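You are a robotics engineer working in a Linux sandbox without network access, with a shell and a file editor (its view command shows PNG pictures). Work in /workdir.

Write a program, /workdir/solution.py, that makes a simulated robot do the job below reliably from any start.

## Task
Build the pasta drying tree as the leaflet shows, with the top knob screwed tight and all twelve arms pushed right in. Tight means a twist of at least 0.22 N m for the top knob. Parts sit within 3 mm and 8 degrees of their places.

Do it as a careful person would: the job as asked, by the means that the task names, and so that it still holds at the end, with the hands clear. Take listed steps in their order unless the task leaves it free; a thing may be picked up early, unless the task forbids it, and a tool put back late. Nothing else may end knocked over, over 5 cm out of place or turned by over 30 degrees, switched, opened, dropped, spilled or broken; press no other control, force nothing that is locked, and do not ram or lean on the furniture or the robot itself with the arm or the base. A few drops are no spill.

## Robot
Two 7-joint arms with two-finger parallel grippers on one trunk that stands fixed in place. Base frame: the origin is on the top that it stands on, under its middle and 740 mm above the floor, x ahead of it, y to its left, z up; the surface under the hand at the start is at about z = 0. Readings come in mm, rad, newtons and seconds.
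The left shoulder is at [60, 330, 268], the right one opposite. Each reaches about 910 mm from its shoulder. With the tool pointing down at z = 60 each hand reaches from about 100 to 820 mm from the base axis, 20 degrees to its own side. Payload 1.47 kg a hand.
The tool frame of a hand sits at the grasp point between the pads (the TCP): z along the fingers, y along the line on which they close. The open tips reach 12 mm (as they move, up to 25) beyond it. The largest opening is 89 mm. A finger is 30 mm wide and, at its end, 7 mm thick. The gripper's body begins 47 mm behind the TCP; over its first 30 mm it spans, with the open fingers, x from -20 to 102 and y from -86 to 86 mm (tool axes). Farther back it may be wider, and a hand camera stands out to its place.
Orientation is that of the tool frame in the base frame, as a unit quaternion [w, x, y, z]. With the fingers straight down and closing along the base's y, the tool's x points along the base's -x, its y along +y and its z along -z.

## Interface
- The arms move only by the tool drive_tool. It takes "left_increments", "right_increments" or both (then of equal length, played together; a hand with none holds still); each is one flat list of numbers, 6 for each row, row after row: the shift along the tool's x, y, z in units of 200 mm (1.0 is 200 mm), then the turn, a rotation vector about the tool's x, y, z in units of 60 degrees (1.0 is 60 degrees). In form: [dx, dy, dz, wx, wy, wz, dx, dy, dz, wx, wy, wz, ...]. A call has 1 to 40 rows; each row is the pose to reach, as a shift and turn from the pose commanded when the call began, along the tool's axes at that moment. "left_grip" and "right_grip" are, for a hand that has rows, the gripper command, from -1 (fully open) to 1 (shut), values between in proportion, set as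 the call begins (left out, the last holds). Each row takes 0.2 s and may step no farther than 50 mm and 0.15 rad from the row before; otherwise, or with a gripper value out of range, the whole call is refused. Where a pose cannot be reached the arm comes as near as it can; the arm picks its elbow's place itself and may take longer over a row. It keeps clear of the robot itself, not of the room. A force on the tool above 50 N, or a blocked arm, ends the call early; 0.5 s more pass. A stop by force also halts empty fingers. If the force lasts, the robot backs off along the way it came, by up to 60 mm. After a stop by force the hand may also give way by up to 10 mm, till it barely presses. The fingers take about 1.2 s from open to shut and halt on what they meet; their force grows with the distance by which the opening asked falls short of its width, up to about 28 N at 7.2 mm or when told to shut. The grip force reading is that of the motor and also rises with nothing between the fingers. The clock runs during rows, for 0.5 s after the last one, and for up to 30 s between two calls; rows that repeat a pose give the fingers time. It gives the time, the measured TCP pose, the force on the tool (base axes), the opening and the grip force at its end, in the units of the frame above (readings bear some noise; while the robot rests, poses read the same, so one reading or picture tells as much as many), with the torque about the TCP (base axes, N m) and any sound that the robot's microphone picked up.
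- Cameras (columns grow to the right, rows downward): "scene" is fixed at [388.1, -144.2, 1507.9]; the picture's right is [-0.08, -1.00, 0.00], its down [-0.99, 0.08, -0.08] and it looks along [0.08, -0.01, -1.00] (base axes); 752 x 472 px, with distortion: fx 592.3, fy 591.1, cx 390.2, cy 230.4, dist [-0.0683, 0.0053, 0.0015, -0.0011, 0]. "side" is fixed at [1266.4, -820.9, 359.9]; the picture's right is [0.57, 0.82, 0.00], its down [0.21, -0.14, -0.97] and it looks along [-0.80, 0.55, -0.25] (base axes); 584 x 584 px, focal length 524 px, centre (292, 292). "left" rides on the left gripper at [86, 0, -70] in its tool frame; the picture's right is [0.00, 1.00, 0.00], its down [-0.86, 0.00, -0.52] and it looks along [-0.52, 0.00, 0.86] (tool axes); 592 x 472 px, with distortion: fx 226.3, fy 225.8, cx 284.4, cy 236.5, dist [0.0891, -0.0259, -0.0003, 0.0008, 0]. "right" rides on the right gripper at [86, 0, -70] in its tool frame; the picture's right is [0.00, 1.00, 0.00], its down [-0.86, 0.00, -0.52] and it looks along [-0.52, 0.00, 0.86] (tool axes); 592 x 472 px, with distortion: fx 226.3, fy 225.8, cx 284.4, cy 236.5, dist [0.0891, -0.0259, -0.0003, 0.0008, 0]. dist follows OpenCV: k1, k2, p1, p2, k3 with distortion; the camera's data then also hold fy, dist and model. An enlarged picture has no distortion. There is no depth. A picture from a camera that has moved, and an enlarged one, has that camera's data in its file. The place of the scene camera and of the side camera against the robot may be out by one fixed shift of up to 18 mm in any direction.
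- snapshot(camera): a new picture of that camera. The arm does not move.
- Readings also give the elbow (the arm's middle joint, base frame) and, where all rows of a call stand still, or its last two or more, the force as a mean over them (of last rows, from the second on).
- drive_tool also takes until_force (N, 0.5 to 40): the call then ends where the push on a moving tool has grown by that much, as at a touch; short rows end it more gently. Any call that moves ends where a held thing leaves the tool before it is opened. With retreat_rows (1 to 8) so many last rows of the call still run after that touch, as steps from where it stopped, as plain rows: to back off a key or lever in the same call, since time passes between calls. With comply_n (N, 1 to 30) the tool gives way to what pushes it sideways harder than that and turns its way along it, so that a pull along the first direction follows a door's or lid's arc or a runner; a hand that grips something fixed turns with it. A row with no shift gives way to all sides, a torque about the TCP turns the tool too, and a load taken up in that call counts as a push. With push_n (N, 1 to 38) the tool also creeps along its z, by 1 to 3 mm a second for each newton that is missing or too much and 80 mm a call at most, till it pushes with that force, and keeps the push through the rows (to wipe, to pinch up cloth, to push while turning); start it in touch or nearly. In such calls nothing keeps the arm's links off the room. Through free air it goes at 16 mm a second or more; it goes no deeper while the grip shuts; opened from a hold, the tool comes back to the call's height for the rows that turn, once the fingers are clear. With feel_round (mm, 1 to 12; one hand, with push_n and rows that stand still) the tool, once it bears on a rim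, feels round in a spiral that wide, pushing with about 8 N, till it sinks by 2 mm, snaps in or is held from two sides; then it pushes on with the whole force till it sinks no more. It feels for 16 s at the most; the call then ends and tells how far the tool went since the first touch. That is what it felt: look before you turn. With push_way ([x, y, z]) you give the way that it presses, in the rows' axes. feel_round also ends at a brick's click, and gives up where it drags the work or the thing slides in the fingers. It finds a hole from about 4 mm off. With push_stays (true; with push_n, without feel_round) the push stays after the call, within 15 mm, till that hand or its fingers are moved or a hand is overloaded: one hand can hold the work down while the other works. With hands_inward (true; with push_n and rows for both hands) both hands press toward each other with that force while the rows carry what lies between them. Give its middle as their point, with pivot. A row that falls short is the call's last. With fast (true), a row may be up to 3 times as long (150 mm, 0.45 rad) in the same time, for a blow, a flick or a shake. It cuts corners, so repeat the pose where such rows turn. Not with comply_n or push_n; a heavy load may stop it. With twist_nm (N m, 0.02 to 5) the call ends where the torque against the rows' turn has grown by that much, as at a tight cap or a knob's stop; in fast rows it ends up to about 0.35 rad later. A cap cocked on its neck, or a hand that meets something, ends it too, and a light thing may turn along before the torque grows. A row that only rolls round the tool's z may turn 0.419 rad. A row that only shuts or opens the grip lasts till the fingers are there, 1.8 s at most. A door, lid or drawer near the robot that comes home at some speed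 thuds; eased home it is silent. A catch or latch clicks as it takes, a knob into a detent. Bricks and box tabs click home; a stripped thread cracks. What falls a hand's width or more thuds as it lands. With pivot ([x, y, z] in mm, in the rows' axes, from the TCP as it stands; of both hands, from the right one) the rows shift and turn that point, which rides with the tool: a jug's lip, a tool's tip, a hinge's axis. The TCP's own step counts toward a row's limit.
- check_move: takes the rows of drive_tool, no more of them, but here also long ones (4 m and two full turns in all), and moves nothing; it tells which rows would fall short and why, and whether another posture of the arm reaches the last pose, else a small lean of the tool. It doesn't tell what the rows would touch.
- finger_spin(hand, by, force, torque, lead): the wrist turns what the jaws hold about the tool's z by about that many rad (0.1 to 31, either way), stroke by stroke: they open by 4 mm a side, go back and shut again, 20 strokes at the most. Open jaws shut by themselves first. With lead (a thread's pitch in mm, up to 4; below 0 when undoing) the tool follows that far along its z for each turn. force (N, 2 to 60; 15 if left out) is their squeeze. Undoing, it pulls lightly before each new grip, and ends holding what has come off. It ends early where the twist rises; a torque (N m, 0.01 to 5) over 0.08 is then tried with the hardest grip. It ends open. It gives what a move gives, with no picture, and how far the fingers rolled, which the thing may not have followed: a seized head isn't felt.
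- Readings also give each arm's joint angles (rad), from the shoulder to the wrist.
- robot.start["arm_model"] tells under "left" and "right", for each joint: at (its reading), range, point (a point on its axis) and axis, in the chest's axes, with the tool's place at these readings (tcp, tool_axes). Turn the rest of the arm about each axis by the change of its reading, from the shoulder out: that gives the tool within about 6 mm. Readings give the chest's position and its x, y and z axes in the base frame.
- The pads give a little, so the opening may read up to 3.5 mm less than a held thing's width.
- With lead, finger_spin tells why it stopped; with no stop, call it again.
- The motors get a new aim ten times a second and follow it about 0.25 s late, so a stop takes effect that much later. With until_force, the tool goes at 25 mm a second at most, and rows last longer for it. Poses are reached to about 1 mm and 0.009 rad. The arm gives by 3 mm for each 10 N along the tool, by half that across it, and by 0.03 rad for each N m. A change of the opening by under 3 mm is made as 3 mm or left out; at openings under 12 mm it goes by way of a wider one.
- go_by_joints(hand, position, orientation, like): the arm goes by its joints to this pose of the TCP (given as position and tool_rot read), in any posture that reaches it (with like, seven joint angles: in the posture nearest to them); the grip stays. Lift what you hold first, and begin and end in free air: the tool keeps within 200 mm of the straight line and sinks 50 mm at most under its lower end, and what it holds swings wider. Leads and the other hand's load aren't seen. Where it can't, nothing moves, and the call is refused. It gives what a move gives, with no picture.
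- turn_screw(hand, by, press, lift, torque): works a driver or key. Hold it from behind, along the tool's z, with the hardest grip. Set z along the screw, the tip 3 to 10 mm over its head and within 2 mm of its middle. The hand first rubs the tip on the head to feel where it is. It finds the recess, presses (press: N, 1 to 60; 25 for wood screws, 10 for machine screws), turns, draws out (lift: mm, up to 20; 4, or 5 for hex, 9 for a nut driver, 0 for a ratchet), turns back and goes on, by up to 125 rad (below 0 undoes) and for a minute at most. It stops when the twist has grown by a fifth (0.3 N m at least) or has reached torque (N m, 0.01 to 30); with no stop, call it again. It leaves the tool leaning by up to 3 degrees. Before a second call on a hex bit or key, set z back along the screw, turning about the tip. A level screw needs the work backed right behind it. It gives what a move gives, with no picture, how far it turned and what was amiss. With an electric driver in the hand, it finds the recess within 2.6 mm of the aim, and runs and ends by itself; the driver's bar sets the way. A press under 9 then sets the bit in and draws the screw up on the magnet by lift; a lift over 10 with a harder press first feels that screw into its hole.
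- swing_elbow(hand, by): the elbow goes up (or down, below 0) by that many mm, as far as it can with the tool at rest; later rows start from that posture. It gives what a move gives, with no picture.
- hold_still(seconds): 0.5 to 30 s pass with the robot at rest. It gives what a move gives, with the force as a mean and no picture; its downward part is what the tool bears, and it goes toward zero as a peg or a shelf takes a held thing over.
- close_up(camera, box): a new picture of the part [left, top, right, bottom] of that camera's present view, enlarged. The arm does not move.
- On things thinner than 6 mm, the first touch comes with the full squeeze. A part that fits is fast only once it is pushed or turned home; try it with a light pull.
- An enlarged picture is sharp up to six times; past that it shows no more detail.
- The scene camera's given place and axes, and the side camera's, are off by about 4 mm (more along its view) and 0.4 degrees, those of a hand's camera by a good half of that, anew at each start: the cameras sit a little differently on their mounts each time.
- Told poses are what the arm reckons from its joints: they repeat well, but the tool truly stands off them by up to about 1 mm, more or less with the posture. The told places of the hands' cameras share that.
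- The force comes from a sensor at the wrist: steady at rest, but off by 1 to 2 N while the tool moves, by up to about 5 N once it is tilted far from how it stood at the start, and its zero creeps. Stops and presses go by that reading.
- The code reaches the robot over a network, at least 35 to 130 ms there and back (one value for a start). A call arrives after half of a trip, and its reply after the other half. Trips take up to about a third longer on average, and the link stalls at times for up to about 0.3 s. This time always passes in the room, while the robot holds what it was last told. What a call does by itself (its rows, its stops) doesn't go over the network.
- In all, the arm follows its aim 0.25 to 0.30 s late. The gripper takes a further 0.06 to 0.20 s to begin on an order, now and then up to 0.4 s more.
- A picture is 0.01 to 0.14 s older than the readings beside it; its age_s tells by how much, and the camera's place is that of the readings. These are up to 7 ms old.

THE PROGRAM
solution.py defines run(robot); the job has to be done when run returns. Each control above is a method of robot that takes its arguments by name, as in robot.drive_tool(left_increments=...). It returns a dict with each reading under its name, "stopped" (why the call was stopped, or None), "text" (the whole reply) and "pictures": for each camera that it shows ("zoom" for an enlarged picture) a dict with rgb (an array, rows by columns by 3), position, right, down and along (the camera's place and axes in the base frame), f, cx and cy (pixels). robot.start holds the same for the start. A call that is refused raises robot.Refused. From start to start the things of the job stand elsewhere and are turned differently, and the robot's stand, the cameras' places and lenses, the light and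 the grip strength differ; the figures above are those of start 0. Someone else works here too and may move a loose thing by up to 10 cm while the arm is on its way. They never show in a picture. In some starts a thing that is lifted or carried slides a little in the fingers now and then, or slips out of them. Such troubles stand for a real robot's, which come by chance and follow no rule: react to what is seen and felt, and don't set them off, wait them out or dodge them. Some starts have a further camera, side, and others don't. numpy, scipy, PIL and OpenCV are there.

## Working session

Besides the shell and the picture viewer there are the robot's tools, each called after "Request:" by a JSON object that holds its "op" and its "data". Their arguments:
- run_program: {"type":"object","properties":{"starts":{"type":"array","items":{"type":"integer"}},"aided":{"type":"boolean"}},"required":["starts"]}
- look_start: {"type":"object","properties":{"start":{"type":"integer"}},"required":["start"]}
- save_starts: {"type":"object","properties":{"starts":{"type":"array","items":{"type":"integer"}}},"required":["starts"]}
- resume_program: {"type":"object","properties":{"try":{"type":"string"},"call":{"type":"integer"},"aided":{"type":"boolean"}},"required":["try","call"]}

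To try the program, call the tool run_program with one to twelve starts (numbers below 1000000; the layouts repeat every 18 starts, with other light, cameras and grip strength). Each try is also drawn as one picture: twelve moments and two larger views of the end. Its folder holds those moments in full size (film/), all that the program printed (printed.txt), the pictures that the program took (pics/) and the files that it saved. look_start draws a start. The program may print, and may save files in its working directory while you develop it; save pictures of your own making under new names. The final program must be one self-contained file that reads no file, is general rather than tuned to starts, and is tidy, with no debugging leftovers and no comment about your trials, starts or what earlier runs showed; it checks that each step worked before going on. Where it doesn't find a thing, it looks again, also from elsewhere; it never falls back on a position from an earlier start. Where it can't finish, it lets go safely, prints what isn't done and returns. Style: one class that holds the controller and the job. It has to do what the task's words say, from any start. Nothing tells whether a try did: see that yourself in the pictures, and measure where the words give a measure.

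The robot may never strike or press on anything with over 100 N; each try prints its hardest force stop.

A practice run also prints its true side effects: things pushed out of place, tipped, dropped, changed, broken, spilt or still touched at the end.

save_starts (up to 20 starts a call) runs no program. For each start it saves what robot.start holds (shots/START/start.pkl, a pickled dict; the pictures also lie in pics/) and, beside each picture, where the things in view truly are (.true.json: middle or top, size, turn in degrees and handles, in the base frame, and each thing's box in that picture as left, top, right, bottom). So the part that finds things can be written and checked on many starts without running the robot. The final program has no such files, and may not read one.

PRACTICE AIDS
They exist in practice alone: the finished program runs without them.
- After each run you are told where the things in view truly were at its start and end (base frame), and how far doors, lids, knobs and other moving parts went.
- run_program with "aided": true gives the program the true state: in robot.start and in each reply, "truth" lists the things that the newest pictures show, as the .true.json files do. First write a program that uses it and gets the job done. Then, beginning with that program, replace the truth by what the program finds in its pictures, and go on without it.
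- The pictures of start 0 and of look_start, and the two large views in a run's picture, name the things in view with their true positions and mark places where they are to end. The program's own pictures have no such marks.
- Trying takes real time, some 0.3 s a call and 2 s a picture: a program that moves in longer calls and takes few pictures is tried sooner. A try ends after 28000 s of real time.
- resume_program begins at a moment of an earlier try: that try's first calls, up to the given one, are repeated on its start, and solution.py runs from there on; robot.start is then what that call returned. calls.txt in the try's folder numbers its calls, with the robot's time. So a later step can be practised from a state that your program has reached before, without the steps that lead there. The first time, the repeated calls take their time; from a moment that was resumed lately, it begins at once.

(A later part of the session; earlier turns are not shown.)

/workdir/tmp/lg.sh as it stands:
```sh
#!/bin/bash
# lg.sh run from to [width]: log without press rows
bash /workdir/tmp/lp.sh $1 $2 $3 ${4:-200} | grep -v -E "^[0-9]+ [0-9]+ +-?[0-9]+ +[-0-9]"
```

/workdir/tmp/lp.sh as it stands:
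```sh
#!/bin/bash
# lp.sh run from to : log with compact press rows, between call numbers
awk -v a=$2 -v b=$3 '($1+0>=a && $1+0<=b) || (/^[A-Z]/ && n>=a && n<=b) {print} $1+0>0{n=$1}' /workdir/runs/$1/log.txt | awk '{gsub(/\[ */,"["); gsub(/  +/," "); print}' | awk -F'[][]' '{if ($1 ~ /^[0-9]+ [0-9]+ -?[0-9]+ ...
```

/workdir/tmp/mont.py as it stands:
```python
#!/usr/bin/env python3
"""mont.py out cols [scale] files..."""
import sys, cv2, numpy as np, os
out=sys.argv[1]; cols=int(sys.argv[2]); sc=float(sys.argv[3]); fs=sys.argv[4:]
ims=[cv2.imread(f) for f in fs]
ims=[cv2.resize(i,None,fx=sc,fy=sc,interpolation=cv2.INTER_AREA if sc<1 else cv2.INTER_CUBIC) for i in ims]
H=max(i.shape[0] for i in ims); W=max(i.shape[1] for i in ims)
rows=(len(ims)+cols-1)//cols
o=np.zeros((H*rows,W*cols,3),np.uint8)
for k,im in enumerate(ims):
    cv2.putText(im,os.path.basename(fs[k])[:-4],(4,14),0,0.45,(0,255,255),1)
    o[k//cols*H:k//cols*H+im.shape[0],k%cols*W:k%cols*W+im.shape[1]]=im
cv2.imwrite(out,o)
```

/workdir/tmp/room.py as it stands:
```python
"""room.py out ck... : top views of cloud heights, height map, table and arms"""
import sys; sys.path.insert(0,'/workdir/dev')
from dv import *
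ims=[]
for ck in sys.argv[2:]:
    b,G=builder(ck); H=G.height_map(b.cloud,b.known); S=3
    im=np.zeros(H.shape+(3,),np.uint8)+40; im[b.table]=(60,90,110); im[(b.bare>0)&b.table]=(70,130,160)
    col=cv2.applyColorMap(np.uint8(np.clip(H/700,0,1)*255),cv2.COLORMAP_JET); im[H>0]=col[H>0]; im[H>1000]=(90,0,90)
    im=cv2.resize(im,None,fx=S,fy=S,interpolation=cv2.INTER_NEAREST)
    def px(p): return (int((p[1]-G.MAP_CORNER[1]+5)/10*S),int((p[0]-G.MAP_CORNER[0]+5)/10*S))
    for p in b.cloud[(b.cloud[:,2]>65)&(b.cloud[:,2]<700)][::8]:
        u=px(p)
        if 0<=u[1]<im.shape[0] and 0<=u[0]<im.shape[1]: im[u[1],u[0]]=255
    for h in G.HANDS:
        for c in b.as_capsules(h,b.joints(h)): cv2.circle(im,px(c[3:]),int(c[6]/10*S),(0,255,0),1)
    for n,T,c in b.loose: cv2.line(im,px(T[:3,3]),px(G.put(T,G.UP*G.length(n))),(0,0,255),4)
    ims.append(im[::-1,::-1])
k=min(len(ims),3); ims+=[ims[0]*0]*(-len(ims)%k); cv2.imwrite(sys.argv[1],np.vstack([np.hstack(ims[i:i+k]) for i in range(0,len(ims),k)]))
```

```bash
cd /workdir; bash tmp/lg.sh 033_start110 0 330 200 | grep -v "  takes" | head -130
```

```text
0 0 == look for the parts cpu 0 real 0 mem 88
2 2 calibrate left [-0.56 2.35 3.85] [1.]
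3 2 calibrate right [0.06 0.63 1.85] [1.]
9 7 glance [150. -60. 0.] left 0.37
17 15 found [('foot', 0.99), ('cherry', 0.86), ('wand', 0.95), ('post', 0.91), ('spacer', 0.69), ('knob', 0.91), ('arm', 1.88), ('arm', 1.9), ('arm', 1.85), ('arm', 1.83), ('arm', 0.97), ('arm', 1.85)
17 15 glance [200. -580. 0.] right 0.62
22 25 found [('cherry', 0.94), ('walnut', 0.97), ('arm', 1.88), ('arm', 1.88), ('arm', 1.85), ('arm', 1.86), ('arm', 0.88), ('arm', 0.76)]
22 25 takes arm True None [('left', 3.2), ('right', 1.8)]
31 45 measure arm [108.03 95.39 6. ] [99.45 0. ] [0.48, 0.89] (0.9, 7.9, 2.0) True
31 45 takes arm True None [('left', inf), ('right', 4.3)]
38 54 measure arm [83.45 -493.3 12.73] [141.2 -0.37] [0.7, 0.82, 0.97] (0.97, 12.7, -0.4) True
38 54 takes arm True None [('left', inf), ('right', 1.7)]
43 61 measure arm [311.35 -676.02 6. ] [82.72 0. ] [0.59, 0.95] (0.95, 7.4, -1.7) True
43 61 loose [('arm', [83.0, -493.0, 13.0], 2.0), ('arm', [108.0, 95.0, 6.0], 2.0), ('arm', [167.0, -533.0, 22.0], 1.87), ('arm', [174.0, 153.0, 22.0], 1.87), ('arm', [202.0, -544.0, 22.0], 1.88), ('ar
43 61 == stand the foot cpu 15 real 79 mem 333
43 61 site [170. -20. 0.] 16.93 8.76 92.2
43 61 site [140. -50. 0.] 17.04 13.99 89.44
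43 61 takes arm True None [('left', 3.3), ('right', 1.2)]
50 72 measure arm [107.99 94.82 6. ] [99.5 0. ] [0.47, 0.97] (1.0, 7.8, 2.1) True
52 75 ! drive_tool stopped in row 6 (right hand): the force on the tool changed by as much as was asked
56 80 ! drive_tool stopped in row 6 (right hand): the force on the tool changed by as much as was asked
60 85 ! drive_tool stopped in row 11 (right hand): the force on the tool changed by as much as was asked
64 90 ! drive_tool stopped in row 6 (right hand): the force on the tool changed by as much as was asked
66 92 take right arm [1.08 -0.52 -43.23] 24.4
Could not stand the foot: the right hand did not get hold of the arm
68 94 == stand the foot cpu 16 real 109 mem 333
68 94 site [150. -60. 0.] 27.96 24.62 76.16
68 94 glance [220. 130. 0.] right 0.25
74 100 found [('foot', 0.88), ('arm', 1.88), ('arm', 1.9), ('arm', 1.88), ('arm', 1.78), ('arm', 0.94), ('arm', 1.86)]
Could not stand the foot: no good place for the tree is known
74 100 == stand the foot cpu 21 real 121 mem 352
74 100 site [120. -80. 0.] 28.51 24.97 89.44
74 100 takes foot True {'left': 2.6805003863966, 'right': 3.0354692341478646} [('left', 5.8), ('right', 8.6)]
82 116 measure foot [10.89 -163.82 22. ] [62.23 0. ] [0.91] False True
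85 123 take left foot [-0.23 0.4 -0.3 ] 40.4
95 146 measure foot [120.39 -81.14 22. ] [62.2 0. ] [0.93] False True
95 146 == bring far parts nearer cpu 22 real 170 mem 352
95 146 takes arm True None [('left', inf), ('right', 1.0)]
95 146 takes arm True None [('left', inf), ('right', 1.0)]
100 154 measure arm [311.32 -676.46 6. ] [82.8 0. ] [0.05, 0.92] (0.95, 7.9, 2.0) True
102 159 ! drive_tool stopped in row 13 (right hand): the force on the tool changed by as much as was asked
104 162 take right arm [0.24 -0.16 -2.83] 12.0
106 164 put_away right right arm [210. -750. 6.]
108 166 hold right arm 0.62 0.68 [-0.09 -0.1 -0.89 0.05 0.75 -0. ] tip [0.17 -0.11 -1.87] 
112 173 == fit the post cpu 23 real 200 mem 352
112 173 takes post False {'left': 0.8414488550048995, 'right': 1.5368230008970445} [('left', 1.9), ('right', 4.5)]
112 173 takes post True None [('left', 1.0), ('right', 1.7)]
112 173 takes post False {'left': 0.8414488550048995, 'right': 1.5368230008970445} [('left', 1.9), ('right', 4.5)]
116 178 measure post [266.19 -190.57 30.2 ] [65.63 0. ] [0.96, 0.62, 0.72, 0.47] (0.97, 30.1, 0.2) True
119 185 take left post [0.2 0.47 -0.1 ] 27.9
126 195 hold left post 0.79 0.8 [-1.42 1.16 2.78 2.19 1.22 1.74] tip [0.36 0.66 0.89] 
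126 195 locate left [-0.99 -0.07 -0.65] [-0. 0. -0.28] [0.89 0.79]
130 201 ! drive_tool stopped in row 10 (left hand): the force on the tool changed by as much as was asked
130 201 seat post -12.42 12.58 [-0.1 0.1 -1.2]
135 207 stands post [0.58 0.54 -0.37] [0.11 0.23 -0.24] [0.78]
135 207 == fit the wand cpu 24 real 236 mem 352
135 207 takes wand False {'left': 0.03510775408908635, 'right': 1.8193663535066356} [('left', 2.1), ('right', 4.1)]
135 207 takes wand True None [('left', 1.6), ('right', 3.9)]
135 207 takes wand False {'left': 0.03510775408908635, 'right': 1.8193663535066356} [('left', 2.1), ('right', 4.1)]
141 216 measure wand [209.97 -183.81 20.5 ] [65.53 0. ] [0.87, 0.61, 0.4, 0.14] (0.89, 21.4, 1.4) True
144 222 take left wand [-0. 0.08 0.65] 10.0
152 234 hold left wand 1.0 1.0 [1.63 0.2 0.01 -0.28 -1.1 0. ] tip [0.23 0.56 1.2 ] 
152 234 locate left [1.38 -0.22 0.17] [-0. -0. -0.] [0.97 1. ]
156 241 ! drive_tool stopped in row 17 (left hand): the force on the tool changed by as much as was asked
156 241 seat wand -26.23 -0.23 [-0.3 0.2 0.1]
161 247 stands wand [5.29 -2.58 0.17] [-0.48 -1.33 -0. ] [0.86]
161 247 == fit the cherry cpu 26 real 273 mem 352
161 247 takes cherry False {'left': 0.25959675466264154, 'right': 1.8849671781619644} [('left', inf), ('right', 5.7)]
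161 247 takes cherry True None [('left', 4.1), ('right', 2.7)]
161 247 takes cherry False {'left': 0.25959675466264154, 'right': 1.8849671781619644} [('left', inf), ('right', 5.7)]
166 255 measure cherry [261.16 -421.59 13.96] [4.91 0. ] [-0.25] False False
Could not fit the cherry: the cherry is not where it was
166 255 == fit the cherry cpu 26 real 281 mem 352
166 255 glance [260. -360. 0.] left 1.72
176 267 found [('cherry', 0.76), ('walnut', 0.86), ('arm', 1.9), ('arm', 1.8), ('arm', 0.95), ('arm', 1.84), ('arm', 1.9), ('arm', 0.77), ('arm', 0.22), ('arm', 0.24), ('arm', 0.33), ('arm', 0.26), ('
176 267 takes cherry False {'left': 0.25963333200076266, 'right': 2.3876417217940915} [('left', inf), ('right', 7.3)]
176 267 takes cherry True None [('left', 4.1), ('right', 3.1)]
176 267 takes cherry False {'left': 0.25963333200076266, 'right': 2.3876417217940915} [('left', inf), ('right', 7.3)]
181 278 measure cherry [206.32 -372.45 13.55] [14.19 0. ] [0.91] False True
184 284 take right cherry [0.42 -0.43 -0.15] 58.0
194 298 hold right cherry 0.95 0.94 [0.39 0.15 -0.5 0.05 -0.16 -0.13] tip [0.29 0.12 -0.5 ] SLID
194 298 locate right [1.03 0.23 -0.11] [-0.29 -0.11 0.52] [0.73 0.94]
198 307 seat cherry -79.24 -0.24 [0.3 0.2 -0.5]
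200 311 == fit the spacer cpu 31 real 339 mem 352
200 311 takes spacer False {'left': 0.22925877442823903, 'right': 0.6291377667130623} [('left', inf), ('right', inf)]
200 311 takes spacer True None [('left', 9.1), ('right', 7.9)]
200 311 takes spacer True None [('left', 9.1), ('right', 7.9)]
220 345 measure spacer [-117.8 -41.51 10.23] [-0.02 0. ] [1.0] False True
222 348 ! drive_tool stopped in row 6 (right hand): the force on the tool changed by as much as was asked
224 350 take right spacer [-0.35 0.69 -42.8 ] 47.6
Could not fit the spacer: the right hand did not get hold of the spacer
226 353 == fit the spacer cpu 34 real 385 mem 352
226 353 glance [-130. -30. 0.] right 6.12
242 376 found [('spacer', 0.84), ('knob', 1.0), ('arm', 0.84)]
242 376 takes spacer False {'left': 0.22925877442823903, 'right': 2.4181799906446084} [('left', inf), ('right', inf)]
242 376 takes spacer True None [('left', 8.8), ('right', 8.8)]
242 376 takes spacer True None [('left', 8.8), ('right', 8.8)]
251 393 measure spacer [-118.28 -41.49 10.15] [0.05 0. ] [0.98] False True
254 399 take left spacer [-0.32 -0.2 0.21] 32.0
256 402 put_away left left spacer [300. 0. 10.]
257 404 no route left [-1.45 -0.72 2.39 1.67 0.1 1.63 2.57] True
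259 410 no route left [-1.45 -0.72 2.39 1.67 0.1 1.63 2.57] True
268 427 hold left spacer 0.92 0.92 [0.12 0.17 -0.28 -0.01 0.04 0. ] tip [0.14 0.17 -0.27] SLID
270 431 ! drive_tool stopped in row 11 (left hand): the force on the tool changed by as much as was asked
272 434 takes spacer False {'left': 0.22925877442823903, 'right': 2.4181799906446084} [('left', 0.9), ('right', 3.4)]
275 437 measure spacer [299.6 -0.31 10.19] [67.86 0. ] [0.92] False True
278 444 take left spacer [-0.32 -0.28 -0.91] 32.0
285 452 hold left spacer 0.93 0.93 [0.53 0.22 -0.13 0.13 0.1 -0. ] tip [0.58 0.15 -0.13] SLID
285 452 locate left [0.24 -0.29 -0.25] [-0.04 0.22 0.1 ] [0.95 0.93]
289 461 seat spacer -56.24 0.76 [-0.3 -0.1 3.7]
291 465 == fit the walnut cpu 47 real 532 mem 365
291 465 takes walnut False {'left': 0.0020904432605096564, 'right': 1.4885024131250284} [('left', inf), ('right', 5.6)]
291 465 takes walnut True None [('left', inf), ('right', 3.7)]
291 465 takes walnut False {'left': 0.0020904432605096564, 'right': 1.4885024131250284} [('left', inf), ('right', 5.6)]
296 473 measure walnut [46.62 -592.24 13.27] [1.75 0. ] [0.86] False True
299 480 take right walnut [0.16 0.29 -0.03] 57.2
310 496 hold right walnut 0.93 0.92 [0.16 0.09 -0.72 0.11 0.07 0.23] tip [0.2 0.03 -0.72] SLID
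310 496 locate right [-0.49 0.04 -0.2 ] [-0.32 -0.23 -0.09] [0.86 0.92]
314 504 seat walnut -36.71 0.29 [0.2 -0.2 4.5]
316 508 == fit the knob cpu 48 real 592 mem 365
316 508 takes knob False {'left': 1.6828110553437403, 'right': 1.7510005389580319} [('left', 8.7), ('right', 5.3)]
316 508 takes knob True None [('left', 3.4), ('right', 3.5)]
316 508 takes knob False {'left': 1.6828110553437403, 'right': 1.7510005389580319} [('left', 8.7), ('right', 5.3)]
325 521 measure knob [-175.96 -38.44 14.83] [0.04 0. ] [0.96] False True
328 528 take right knob [-0.23 -1.19 0.28] 35.2
Could not push in 10 arms: the left hand did not get hold of the arm
Could not push in 10 arms: the left hand did not get hold of the arm
Could not push in 10 arms: the left hand did not get hold of the arm
Could not push in 10 arms: the left hand did not get hold of the arm
Could not push in 8 arms: the right hand did not get to its place
```

View /workdir/runs/033_start110/film.png

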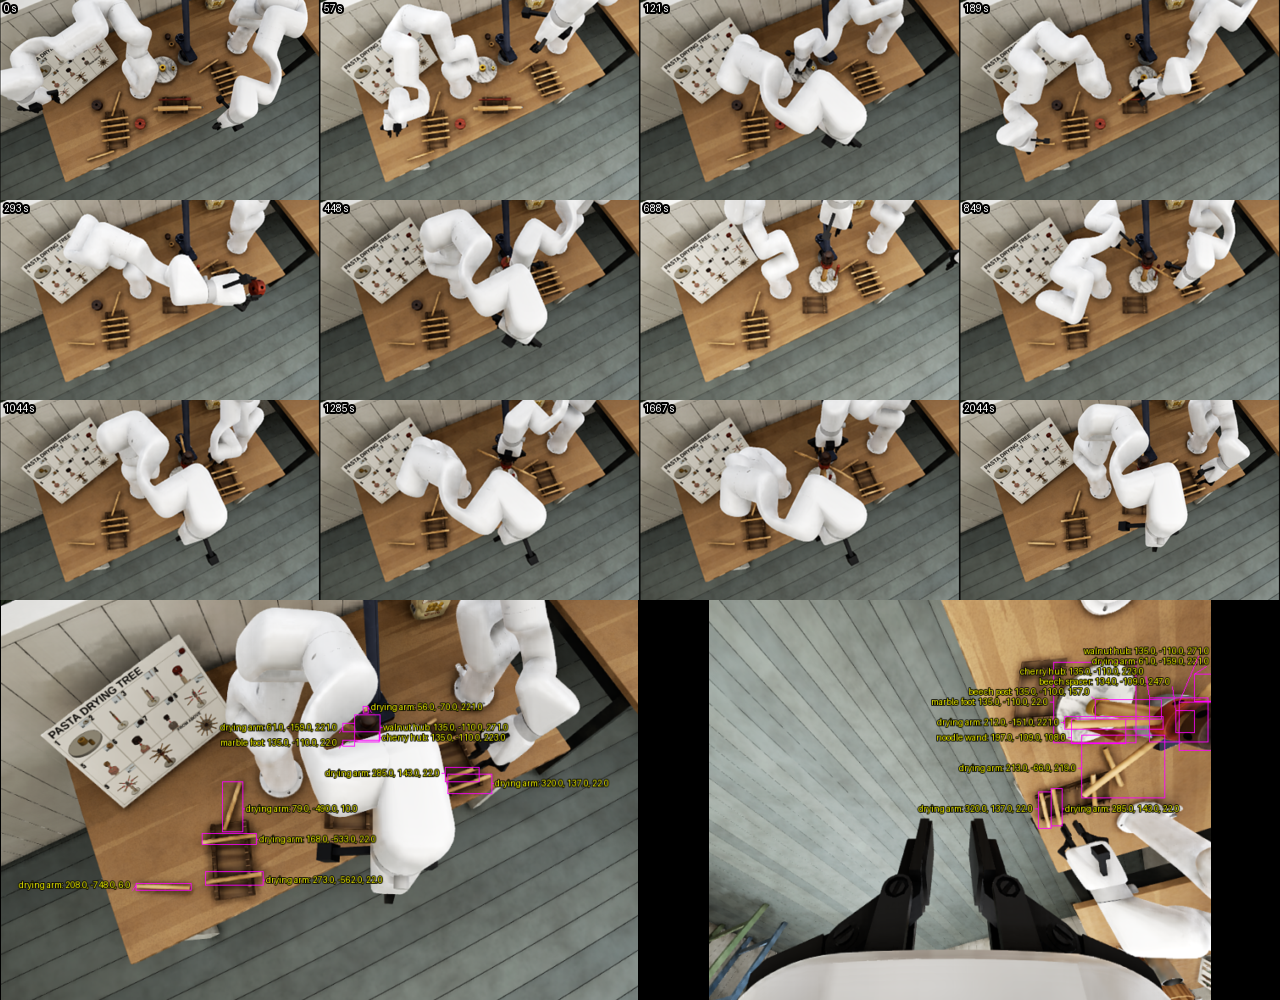

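```bash
cd /workdir; bash tmp/lg.sh 033_start110 330 1330 210 | grep -v "  takes\|locate\|  hold\|stroke" | head -150
```

```text
337 541 hold right knob 0.95 0.95 [-0.45 0.13 -0.14 0.11 0.31 -0. ] tip [-0.26 0.06 -0.14] SLID
341 547 seat knob -1.61 -0.11 [0.6 -0.1 4.5]
345 559 thread [0.2 0.5 -2.4] [119.9 -81.6 329.3] [-0.18 -1.34 0.64 2.3 0.7 2. 2.33]
346 560 == screw the knob tight cpu 49 real 666 mem 365
382 670 ! drive_tool stopped in row 33 (right hand): the torque grew by the amount asked
391 681 twists [0.04 0.04 0.13 0.24 0.26 0.28 0.32] [1.2 -0.3 8. ] [120. -80.8 320.1]
393 685 == push in 12 arms cpu 50 real 893 mem 365
393 685 takes arm True None [('left', 4.3), ('right', 2.1)]
399 692 measure arm [108.09 95.12 6. ] [99.47 0. ] [0.1, 0.95] (0.96, 6.5, 1.2) True
399 692 ease [6.8 2.1 9.1 30. 30. 30. 11.4 8.6 30. 30. 30. ]
399 692 turn -5.0 left 0.16
409 712 torque [0.07, -0.05, 0.41] [0. -0.2 -0.8]
410 712 torque [0.11, 0.0, -0.15] [0.3 -0.7 -1. ]
413 716 turn 5.0 left 0.03
420 727 torque [0.03, 0.05, -0.35] [0. -0.7 -0.9]
421 728 torque [0.08, -0.04, 0.12] [-0.5 -0.7 -1.1]
424 731 pair 5 -151 2.46
424 731 choose_arm left -1.47 ('left', array([242.58, 144.1 , 22. ]), False)
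430 740 measure arm [243.61 144.36 22. ] [82.45 0. ] [0.97, 0.54] (0.98, 22.0, 0.4) True
433 746 take left arm [0.5 0.58 -0.87] 12.0
435 749 choose_arm right 2.56 ('right', array([271.42, -566.55, 22. ]), False)
439 754 measure arm [270.09 -566.7 22. ] [72.31 0. ] [0.97, 0.5] (0.97, 21.9, 0.7) True
442 761 take right arm [0.42 -0.09 -1.38] 12.0
444 763 face 5 3.44
465 797 hold left arm 0.83 0.85 [0.5 0.05 0.4 -0.43 -0.88 -0. ] tip [-0.45 0.52 1.61] 
466 797 hold right arm 0.89 0.88 [0.58 0.08 -0.15 0.19 -0.54 0. ] tip [-0.01 -0.12 0.59] 
472 805 tap 0 0 ['left', 'right'] 58.0 52.58
481 814 entered [] 46.55 37.39 [-4.12 -4.86]
501 833 inspect left [13.6 1.46 1.82] [0.89 0.91 0.76 1. ]
501 833 inspect right [13. -0.66 1.35] [0.93 0.91 0.94 1. ]
516 851 pressed [12.95 10.6 ] 23.55 [37.27 39.4 ]
524 860 == push in 10 arms cpu 53 real 1227 mem 365
524 860 turn -60.0 left 0.26
534 878 torque [0.1, 0.08, 0.58] [0.5 -2.1 -0.7]
535 879 torque [0.04, -0.03, -0.15] [-0.2 -0.8 -0.4]
538 883 turn -15.0 left 0.02
545 894 torque [-0.03, 0.11, 0.44] [-0.8 0.2 0.2]
546 895 torque [0.05, 0.02, -0.17] [-0.3 0. -0.3]
549 899 pair 7 -149 2.58
549 899 choose_arm left -20.61 ('left', array([108.09, 95.12, 6. ]), True)
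557 910 measure arm [108.03 94.56 6. ] [99.45 0. ] [0.19, 0.98] (0.98, 6.7, 0.9) True
559 913 ! drive_tool stopped in row 6 (left hand): the force on the tool changed by as much as was asked
563 918 ! drive_tool stopped in row 6 (left hand): the force on the tool changed by as much as was asked
567 922 ! drive_tool stopped in row 6 (left hand): the force on the tool changed by as much as was asked
569 924 take left arm [0.48 0.96 -43.03] 24.1
Could not push in 10 arms: the left hand did not get hold of the arm
571 926 == push in 10 arms cpu 54 real 1328 mem 365
571 926 glance [120. 110. 0.] right 0.42
580 941 found [('arm', 1.85), ('arm', 1.85), ('arm', 1.84), ('arm', 0.97), ('arm', 1.78)]
580 941 takes arm True None [('left', 3.8), ('right', 1.4)]
586 950 measure arm [108.22 94.77 6. ] [99.56 0. ] [0.53, 0.92] (1.0, 6.3, 1.2) True
586 950 pair 7 -149 2.58
586 950 choose_arm left -20.15 ('left', array([108.22, 94.77, 6. ]), True)
602 972 measure arm [108.04 94.93 6. ] [99.51 0. ] [0.15, 0.99] (0.99, 6.6, 0.8) True
604 975 ! drive_tool stopped in row 6 (left hand): the force on the tool changed by as much as was asked
608 980 ! drive_tool stopped in row 6 (left hand): the force on the tool changed by as much as was asked
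612 986 ! drive_tool stopped in row 6 (left hand): the force on the tool changed by as much as was asked
614 987 take left arm [0.34 0.22 -42.53] 24.1
Could not push in 10 arms: the left hand did not get hold of the arm
616 989 == push in 10 arms cpu 57 real 1388 mem 365
616 989 glance [120. 80. 0.] right 0.42
626 1004 found [('arm', 1.83), ('arm', 1.88), ('arm', 1.9), ('arm', 0.95), ('arm', 1.74), ('arm', 0.86)]
626 1004 takes arm True None [('left', 2.7), ('right', 0.7)]
631 1012 measure arm [236.22 99.19 15.68] [172.65 4.29] [0.16, 0.12, 0.26] (0.26, 15.7, 4.3) False
631 1012 takes arm True None [('left', 3.8), ('right', 2.2)]
637 1021 measure arm [108.22 94.87 6. ] [99.48 0. ] [0.12, 0.98] (1.0, 6.8, 1.3) True
637 1021 ease [6.8 2.2 9.2 30. 30. 30. 11.3 8.6 30. 30. 30. ]
637 1021 pair 7 -149 2.6
637 1021 choose_arm left -20.25 ('left', array([108.22, 94.87, 6. ]), True)
645 1036 measure arm [107.94 94.84 6. ] [99.48 0. ] [0.14, 0.98] (1.0, 6.8, 1.2) True
647 1039 ! drive_tool stopped in row 6 (left hand): the force on the tool changed by as much as was asked
651 1044 ! drive_tool stopped in row 6 (left hand): the force on the tool changed by as much as was asked
655 1049 ! drive_tool stopped in row 6 (left hand): the force on the tool changed by as much as was asked
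657 1050 take left arm [0.17 -1.23 -42.43] 24.1
Could not push in 10 arms: the left hand did not get hold of the arm
659 1053 == push in 10 arms cpu 60 real 1451 mem 365
659 1053 glance [150. 90. 0.] right 0.35
669 1068 found [('arm', 1.84), ('arm', 1.9), ('arm', 1.84), ('arm', 0.99), ('arm', 1.73), ('arm', 0.31)]
669 1068 takes arm True None [('left', 2.3), ('right', 1.8)]
674 1076 measure arm [351.39 -154.4 22. ] [89.84 0. ] [0.5, 0.48] (0.54, 26.8, -2.0) True
674 1076 takes arm True None [('left', 3.9), ('right', 2.4)]
679 1082 measure arm [108.04 95.13 6. ] [99.53 0. ] [0.12, 0.98] (0.98, 6.7, 1.2) True
679 1082 ease [6.7 2.1 9.1 30. 30. 30. 11.2 8.5 30. 30. 30. ]
679 1082 pair 7 -149 2.51
679 1082 choose_arm left -20.14 ('left', array([108.04, 95.13, 6. ]), True)
687 1097 measure arm [107.87 95.03 6. ] [99.47 0. ] [0.19, 0.95] (0.98, 6.2, 0.6) True
689 1100 ! drive_tool stopped in row 6 (left hand): the force on the tool changed by as much as was asked
693 1105 ! drive_tool stopped in row 6 (left hand): the force on the tool changed by as much as was asked
697 1111 ! drive_tool stopped in row 6 (left hand): the force on the tool changed by as much as was asked
699 1112 take left arm [0.03 -0.37 -43.03] 23.7
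Could not push in 10 arms: the left hand did not get hold of the arm
701 1114 == push in 10 arms cpu 63 real 1513 mem 365
701 1114 glance [120. 80. 0.] right 0.46
711 1131 found [('arm', 1.85), ('arm', 1.85), ('arm', 0.96), ('arm', 1.84), ('arm', 1.8)]
711 1131 ease [6.7 2.1 9.1 30. 30. 30. 11.2 8.5 30. 30. 30. ]
711 1131 pair 7 -149 2.55
711 1131 choose_arm left -1.41 ('left', array([208.41, 148.24, 22. ]), False)
718 1145 measure arm [208.09 148.72 22. ] [82.59 0. ] [0.91, 0.6] (0.92, 21.8, -0.0) True
720 1149 ! drive_tool stopped in row 13 (left hand): the force on the tool changed by as much as was asked
722 1152 take left arm [0.98 0.49 -2.44] 12.0
724 1154 choose_arm right 1.82 ('right', array([201.71, -544.26, 22. ]), False)
729 1163 measure arm [200.34 -544.64 22. ] [72.43 0. ] [0.98, 0.54] (1.0, 21.9, 0.2) True
731 1168 ! drive_tool stopped in row 14 (right hand): the force on the tool changed by as much as was asked
733 1170 take right arm [2.05 0.35 -1.7 ] 12.0
735 1172 face 7 3.24
749 1196 hold left arm 0.88 0.91 [0.72 0.1 -0.4 0.06 -0.69 0. ] tip [-0.05 0.03 0.56] 
750 1196 hold right arm 0.96 0.95 [0.15 0.13 -0.4 -0.43 -0.18 0. ] tip [-0.04 0.6 -0.15] 
757 1205 tap 0 0 ['left', 'right'] 58.0 48.97
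765 1213 entered [] 46.59 44.75 [-2.23 -3.01]
788 1235 inspect left [13.86 1.16 0.4 ] [0.8 0.79 0.89 1. ]
788 1235 inspect right [13.42 0.38 -1.86] [0.93 0.82 0.84 0.85]
803 1253 pressed [12.26 11.04] 23.31 [36.85 38.36]
810 1261 == push in 8 arms cpu 68 real 1789 mem 365
810 1261 glance [40. -10. 0.] left 3.47
818 1270 found [('arm', 0.94), ('arm', 1.0), ('arm', 1.0)]
818 1270 turn -75.0 left 0.24
825 1285 torque [0.07, 0.08, 0.51] [-0.6 -2.6 1.3]
826 1286 torque [-0.14, 0.08, -0.34] [-0.5 -1.4 1.5]
829 1289 turn -10.0 left 0.01
836 1300 torque [0.06, 0.01, 0.67] [0.5 -3. -0.8]
837 1302 torque [-0.14, 0.04, -0.15] [0.7 -1.5 -0.9]
840 1305 pair 9 -139 7.12
840 1305 choose_arm left 0.97 ('left', array([279.35, 139.29, 22. ]), False)
848 1317 measure arm [280.59 140. 22. ] [82.58 0. ] [0.95, 0.56] (0.97, 21.4, 0.6) True
851 1323 take left arm [0.72 0.3 -0.97] 12.0
853 1326 choose_arm right 2.56 ('right', array([236.09, -555.35, 22. ]), False)
858 1333 measure arm [234.57 -555.32 22. ] [72.46 0. ] [0.95, 0.55] (0.95, 21.8, -0.3) True
861 1340 take right arm [-0.27 0.78 -1.43] 12.0
863 1342 face 9 6.11
877 1363 hold left arm 0.91 0.96 [1.43 0.12 0.67 -0.29 -1.6 -0. ] tip [-0.31 0.44 2.87] 
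878 1363 hold right arm 0.84 0.84 [0.54 0.11 0.44 -0.05 -1.05 -0. ] tip [-0.6 0.16 1.92] 
Could not push in 8 arms: the right hand did not get to its place
879 1366 == push in 8 arms cpu 72 real 1946 mem 365
879 1366 glance [-60. -10. 0.] left inf
879 1366 glance [-60. -10. 0.] right inf
879 1366 put_away left left arm [280.59 140. 22. ]
882 1369 hold left arm 0.86 0.82 [1.74 -0.01 -0.98 -0.04 -0.58 0. ] tip [1.12 0.03 -0.18] 
884 1373 ! drive_tool stopped in row 11 (left hand): the force on the tool changed by as much as was asked
886 1377 put_away right right arm [270.09 -566.7 22. ]
892 1385 hold right arm 0.76 0.82 [1.26 0.05 1.95 0.15 -1.36 -0. ] tip [-0.23 -0.12 3.85] SLID
894 1389 ! drive_tool stopped in row 11 (right hand): the force on the tool changed by as much as was asked
896 1392 turn -10.0 left 0.41
907 1411 torque [0.11, 0.11, 0.73] [0.9 -3.1 -1.1]
908 1412 torque [0.02, 0.07, -0.09] [0.6 -0.7 -0.8]
911 1416 turn -10.0 left 0.06
918 1427 torque [0.1, 0.0, 0.71] [-0.6 -1.9 -1. ]
919 1428 torque [0.06, 0.04, -0.06] [0.5 -0.5 -1.1]
922 1431 pair 9 -140 6.79
922 1431 choose_arm left 1.43 ('left', array([280.59, 140. , 22. ]), False)
930 1443 measure arm [282.07 141. 22. ] [82.64 0. ] [0.91, 0.5] (0.94, 21.8, -0.2) True
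```

```bash
cd /workdir; ls runs/033_start110 | grep -E "fit00(31|50)|fit0557|fit0220"; python3 tmp/mont.py tmp/m.png 2 1 runs/033_start110/fit0031_*.jpg runs/033_start110/fit0050_*.jpg runs/033_start110/fit0557_*.jpg runs/033_start110/fit0220_*.jpg; python3 tmp/room.py tmp/r.png runs/033_start110/ck0043.pkl; bash tmp/lg.sh 033_start109 0 2000 210 | grep -v "  takes\|locate\|  hold\|stroke\|torque\|inspect\|tap " | awk '$1>150 || /Could/' | head -150
```

```text
fit0031_1.jpg
fit0050_4.jpg
fit0220_1.jpg
fit0557_6.jpg
153 244 take left wand [-0.07 -0.93 0.34] 10.1
161 256 hold left wand 0.92 0.92 [0.94 -0.01 0.17 0.11 -0.9 -0. ] tip [-0.22 -0.15 1.15] 
165 264 ! drive_tool stopped in row 17 (left hand): the force on the tool changed by as much as was asked
165 264 seat wand -26.25 -0.25 [-0.1 1.1 1. ]
170 270 stands wand [3.65 -5.61 -0.29] [-0.55 -0.68 0. ] [0.88]
170 270 == fit the cherry cpu 42 real 311 mem 349
170 270 takes cherry False {'left': 0.25500613652928994, 'right': inf} [('left', inf), ('right', inf)]
170 270 takes cherry True None [('left', inf), ('right', 4.9)]
170 270 takes cherry True None [('left', inf), ('right', 4.9)]
176 279 measure cherry [122.25 -450.69 14.06] [-2.5 0. ] [0.97] False True
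179 286 take right cherry [-0.07 -0.18 0. ] 58.1
181 288 put_away right left cherry [400. -90. 14.]
185 296 hold right cherry 0.97 0.98 [-0.95 -0.46 -1.27 -2.84 0.12 2.64] tip [-0.9 0.22 -1.24] SLID
187 301 ! drive_tool stopped in row 11 (right hand): the force on the tool changed by as much as was asked
189 304 takes cherry False {'left': 0.25500613652928994, 'right': inf} [('left', 1.3), ('right', inf)]
196 313 measure cherry [400.43 -90.77 13.51] [141.89 0. ] [0.95] False True
199 320 take left cherry [0.13 0.64 -0.09] 58.1
204 326 hold left cherry 0.9 0.92 [0.33 -0.02 -0.39 -0.09 -0.07 0.11] tip [0.29 0.03 -0.39] SLID
208 336 seat cherry -79.16 -0.16 [0.4 0.1 -0.3]
210 339 == fit the spacer cpu 43 real 399 mem 349
210 339 takes spacer False {'left': 0.10704270703283629, 'right': inf} [('left', 1.7), ('right', inf)]
210 339 takes spacer True None [('left', 1.6), ('right', 1.7)]
210 339 takes spacer False {'left': 0.10704270703283629, 'right': inf} [('left', 1.7), ('right', inf)]
215 348 measure spacer [316.31 -45.25 9.84] [0.04 0. ] [0.96] False True
218 354 take left spacer [0.45 -0.36 0.13] 30.4
223 361 hold left spacer 0.99 0.99 [0.21 -0. -0.03 -0.08 0.37 -0. ] tip [0.39 0.04 -0.03] SLID
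227 370 seat spacer -56.49 0.51 [0.5 0.1 2.5]
229 374 == fit the walnut cpu 44 real 445 mem 349
229 374 takes walnut False {'left': 0.08398689050001493, 'right': inf} [('left', inf), ('right', inf)]
229 374 takes walnut True None [('left', inf), ('right', 2.0)]
229 374 takes walnut True None [('left', inf), ('right', 2.0)]
233 379 measure walnut [210.43 -657.74 14.2 ] [-11.53 0. ] [0.91] False True
236 386 take right walnut [-0.18 -0.37 -0.5 ] 0.0
Could not fit the walnut: the right hand did not get hold of the walnut
238 391 == fit the walnut cpu 45 real 461 mem 349
238 391 glance [220. -650. 0.] right 0.54
245 397 found [('walnut', 0.92), ('arm', 1.79), ('arm', 1.83), ('arm', 1.83), ('arm', 0.98), ('arm', 1.85), ('arm', 1.66)]
245 397 takes walnut False {'left': 0.0839666833401052, 'right': inf} [('left', inf), ('right', inf)]
245 397 takes walnut True None [('left', inf), ('right', 1.1)]
245 397 takes walnut True None [('left', inf), ('right', 1.1)]
249 404 measure walnut [146.68 -604.95 13.85] [-10.57 0. ] [0.97] False True
252 410 take right walnut [0.47 -0.63 -0.54] 57.7
254 414 put_away right left walnut [320. -100. 14.]
258 419 hold right walnut 0.88 0.88 [0.53 0.09 -0.46 0.12 -0.17 -0.11] tip [0.44 0.04 -0.49] SLID
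260 424 ! drive_tool stopped in row 12 (right hand): the force on the tool changed by as much as was asked
262 428 takes walnut False {'left': 0.0839666833401052, 'right': inf} [('left', 0.8), ('right', inf)]
267 435 measure walnut [320.61 -100.36 13.49] [127.25 0. ] [0.9] False True
270 442 take left walnut [0.56 -0.12 -0.11] 56.9
275 447 hold left walnut 0.58 0.89 [-1.5 -0.01 3. -0.04 -1.32 -0.17] tip [-2.19 0.02 2.98] SLID
279 455 seat walnut -36.79 0.21 [-0.2 0. 3.8]
281 459 == fit the knob cpu 47 real 551 mem 349
281 459 takes knob False {'left': 1.3317214993160607, 'right': inf} [('left', inf), ('right', inf)]
281 459 takes knob True None [('left', 5.4), ('right', 7.3)]
281 459 takes knob True None [('left', 5.4), ('right', 7.3)]
287 468 measure knob [115.12 26.78 14.87] [0.06 0. ] [0.95] False True
290 474 take left knob [-0.03 -0.39 -0.09] 35.5
292 477 put_away left left knob [320. -70. 15.15]
295 480 hold left knob 0.9 0.9 [0.17 0.07 -0.19 -0.03 0.05 0. ] tip [0.2 0.09 -0.17] SLID
297 484 ! drive_tool stopped in row 11 (left hand): the force on the tool changed by as much as was asked
299 488 takes knob False {'left': 1.3317214993160607, 'right': inf} [('left', 1.9), ('right', inf)]
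303 492 measure knob [319.43 -70.16 15.13] [44.2 0. ] [0.95] False True
306 499 take left knob [0.22 -0.29 -0.22] 35.5
314 514 hold left knob 0.97 0.97 [-0.19 -0.08 -0.15 0. 0.15 -0. ] tip [-0.09 -0.08 -0.15] SLID
318 520 seat knob -1.53 -0.03 [-0.3 0. 3.7]
321 530 thread [0. -0.1 -5.2] [409. 279.1 328.7] [0.47 -0.46 -0.26 2.17 -0.12 1.4 -2.29]
322 531 == screw the knob tight cpu 49 real 642 mem 349
373 659 twists [0.05 0.18 0.23 0.25 0.26 0.3 ] [-0.2 0.7 7.9] [409.3 279. 320.9]
375 663 == push in 12 arms cpu 49 real 872 mem 349
375 663 ease [30. 30. 7. 0.8 0.6 0.5 0.8 6.9 30. 30. 30. ]
375 663 pair 3 -117 0.74
375 663 choose_arm left -5.26 ('left', array([410.09, 64.2 , 22. ]), False)
383 675 measure arm [409.42 64.83 22. ] [90.13 0. ] [0.9, 0.51] (0.91, 21.7, 0.1) True
386 682 take left arm [0.28 -0.08 -0.76] 12.1
388 684 choose_arm right 1.52 ('right', array([357.8 , -553.38, 22. ]), False)
393 691 measure arm [356.5 -553.25 22. ] [92.21 0. ] [0.93, 0.56] (0.95, 14.1, -2.0) True
395 696 ! drive_tool stopped in row 14 (right hand): the force on the tool changed by as much as was asked
397 699 take right arm [1.76 -0.65 -2.33] 12.1
399 701 face 3 2.14
410 722 hold left arm 0.95 0.97 [0.64 -0.09 0.85 0.28 -0.63 -0. ] tip [-0.04 -0.39 1.74] 
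411 722 hold right arm 0.48 0.84 [-0.31 -0.04 2.31 -0.21 -3.04 -0. ] tip [-3.78 0.2 6.38] SLID
440 755 entered ['right'] 52.93 52.77 [-2.69 -0.42]
473 791 entered [] 46.11 45.42 [-2.73 -3.81]
519 840 pressed [12.78 10.23] 23.01 [36.94 37.92]
528 850 == push in 10 arms cpu 51 real 1291 mem 349
528 850 turn -30.0 left 0.44
542 872 pair 5 -90 0.52
542 872 choose_arm left -3.89 ('left', array([373.04, 64.05, 22. ]), False)
551 887 measure arm [372.39 64.69 22. ] [90.46 0. ] [0.85, 0.52] (0.88, 21.6, 0.7) True
554 894 take left arm [-0.19 0.3 -1.26] 11.7
556 896 choose_arm right 1.89 ('right', array([393.94, -552.18, 22. ]), False)
560 901 measure arm [392.17 -551.77 22. ] [92.15 0. ] [0.96, 0.58] (0.97, 21.8, 0.9) True
562 906 ! drive_tool stopped in row 13 (right hand): the force on the tool changed by as much as was asked
564 909 take right arm [1.56 0.03 -2.68] 12.1
566 912 face 5 2.05
578 934 hold left arm 0.89 0.93 [1.15 -0.04 0.82 0.16 -1.23 -0. ] tip [-0.2 -0.22 2.54] 
579 934 hold right arm 0.79 0.88 [0.43 0.04 -0.06 0.21 -0.89 0. ] tip [-0.55 -0.19 1.15] 
596 954 entered [] 47.52 37.67 [-2.6 -4.1]
643 1005 pressed [9.64 12.24] 21.88 [36.35 37.66]
652 1015 == push in 8 arms cpu 53 real 1630 mem 349
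652 1015 turn -55.0 left 0.37
665 1037 pair 7 -89 0.55
665 1037 choose_arm left -3.17 ('left', array([336.91, 63.92, 22. ]), False)
674 1052 measure arm [336.56 64.99 22. ] [90.46 0. ] [0.94, 0.52] (0.95, 21.4, -0.3) True
677 1058 take left arm [0.27 0.34 -1.46] 11.7
679 1061 choose_arm right 1.82 ('right', array([321.78, -554.67, 22. ]), False)
686 1070 measure arm [319.44 -555.53 22. ] [92.1 0. ] [0.91, 0.48] (0.91, 22.1, 0.2) True
688 1074 ! drive_tool stopped in row 13 (right hand): the force on the tool changed by as much as was asked
690 1077 take right arm [1. 0.12 -3.12] 12.1
692 1080 face 7 2.04
705 1102 hold left arm 0.88 0.9 [0.87 -0.04 -0.61 0.33 -0.95 0. ] tip [-0.15 -0.4 0.71] 
706 1102 hold right arm 0.93 0.96 [0.77 0.03 -0.17 0.24 -0.82 0. ] tip [-0.14 -0.24 0.97] 
723 1122 entered [] 46.43 45.68 [-2.47 -3.28]
774 1178 pressed [10.34 11.37] 21.72 [37.3 37.8]
783 1188 == push in 6 arms cpu 56 real 1971 mem 349
783 1188 pair 6 -120 0.94
783 1188 choose_arm left -1.89 ('left', array([300.03, 64.67, 22. ]), False)
802 1213 measure arm [300.14 64.87 22. ] [90.46 0. ] [0.89, 0.55] (0.91, 21.6, 0.2) True
804 1218 ! drive_tool stopped in row 14 (left hand): the force on the tool changed by as much as was asked
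806 1221 take left arm [1.05 -0.55 -1.94] 11.7
808 1223 choose_arm right 0.95 ('right', array([283.48, -513.2 , 22. ]), False)
812 1228 measure arm [282.64 -513.89 22. ] [92.44 0. ] [0.94, 0.65] (0.94, 21.6, 0.0) True
814 1233 ! drive_tool stopped in row 13 (right hand): the force on the tool changed by as much as was asked
816 1236 take right arm [1.41 0.81 -2.19] 18.7
Could not push in 6 arms: the right hand did not get hold of the arm
818 1239 == push in 6 arms cpu 57 real 2019 mem 349
818 1239 glance [320. -540. 0.] right 0.77
825 1246 found [('arm', 1.85), ('arm', 0.97), ('arm', 1.74)]
825 1246 takes arm True None [('right', 2.4)]
831 1257 measure arm [283.33 -513.45 22. ] [92.37 0. ] [0.91, 0.58] (0.92, 21.2, 0.1) True
831 1257 pair 6 -120 0.94
831 1257 choose_arm right 1.4 ('right', array([283.33, -513.45, 22. ]), False)
834 1260 measure arm [283.67 -513.33 22. ] [92.2 0. ] [1.0, 0.67] (1.0, 21.5, 1.0) True
836 1265 ! drive_tool stopped in row 11 (right hand): the force on the tool changed by as much as was asked
838 1267 take right arm [21.08 0.63 -36.44] 24.2
Could not push in 6 arms: the right hand did not get hold of the arm
840 1269 == push in 6 arms cpu 59 real 2060 mem 349
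840 1269 glance [330. -540. 0.] right 2.41
848 1279 found [('arm', 1.85), ('arm', 0.99), ('arm', 1.77), ('arm', 0.16), ('arm', 0.17)]
848 1279 takes arm True None [('right', 2.5)]
853 1288 measure arm [284.34 -514.01 22. ] [92.31 0. ] [0.98, 0.54] (0.99, 21.1, -0.6) True
853 1288 ease [30. 30. 7.5 1.4 1. 0.7 0.8 6.9 30. 30. 30. ]
853 1288 pair 6 -120 1.53
853 1288 choose_arm right 0.93 ('right', array([284.34, -514.01, 22. ]), False)
858 1294 measure arm [283.72 -514.13 22. ] [92.42 0. ] [0.91, 0.88] (0.91, 21.8, -0.6) True
860 1299 ! drive_tool stopped in row 13 (right hand): the force on the tool changed by as much as was asked
862 1302 take right arm [1.13 -0.48 -1.89] 18.7
Could not push in 6 arms: the right hand did not get hold of the arm
864 1304 == push in 6 arms cpu 62 real 2109 mem 349
864 1304 glance [330. -540. 0.] right 0.66
871 1312 found [('arm', 1.85), ('arm', 0.98), ('arm', 1.72), ('arm', 0.2), ('arm', 0.21), ('arm', 0.17)]
```

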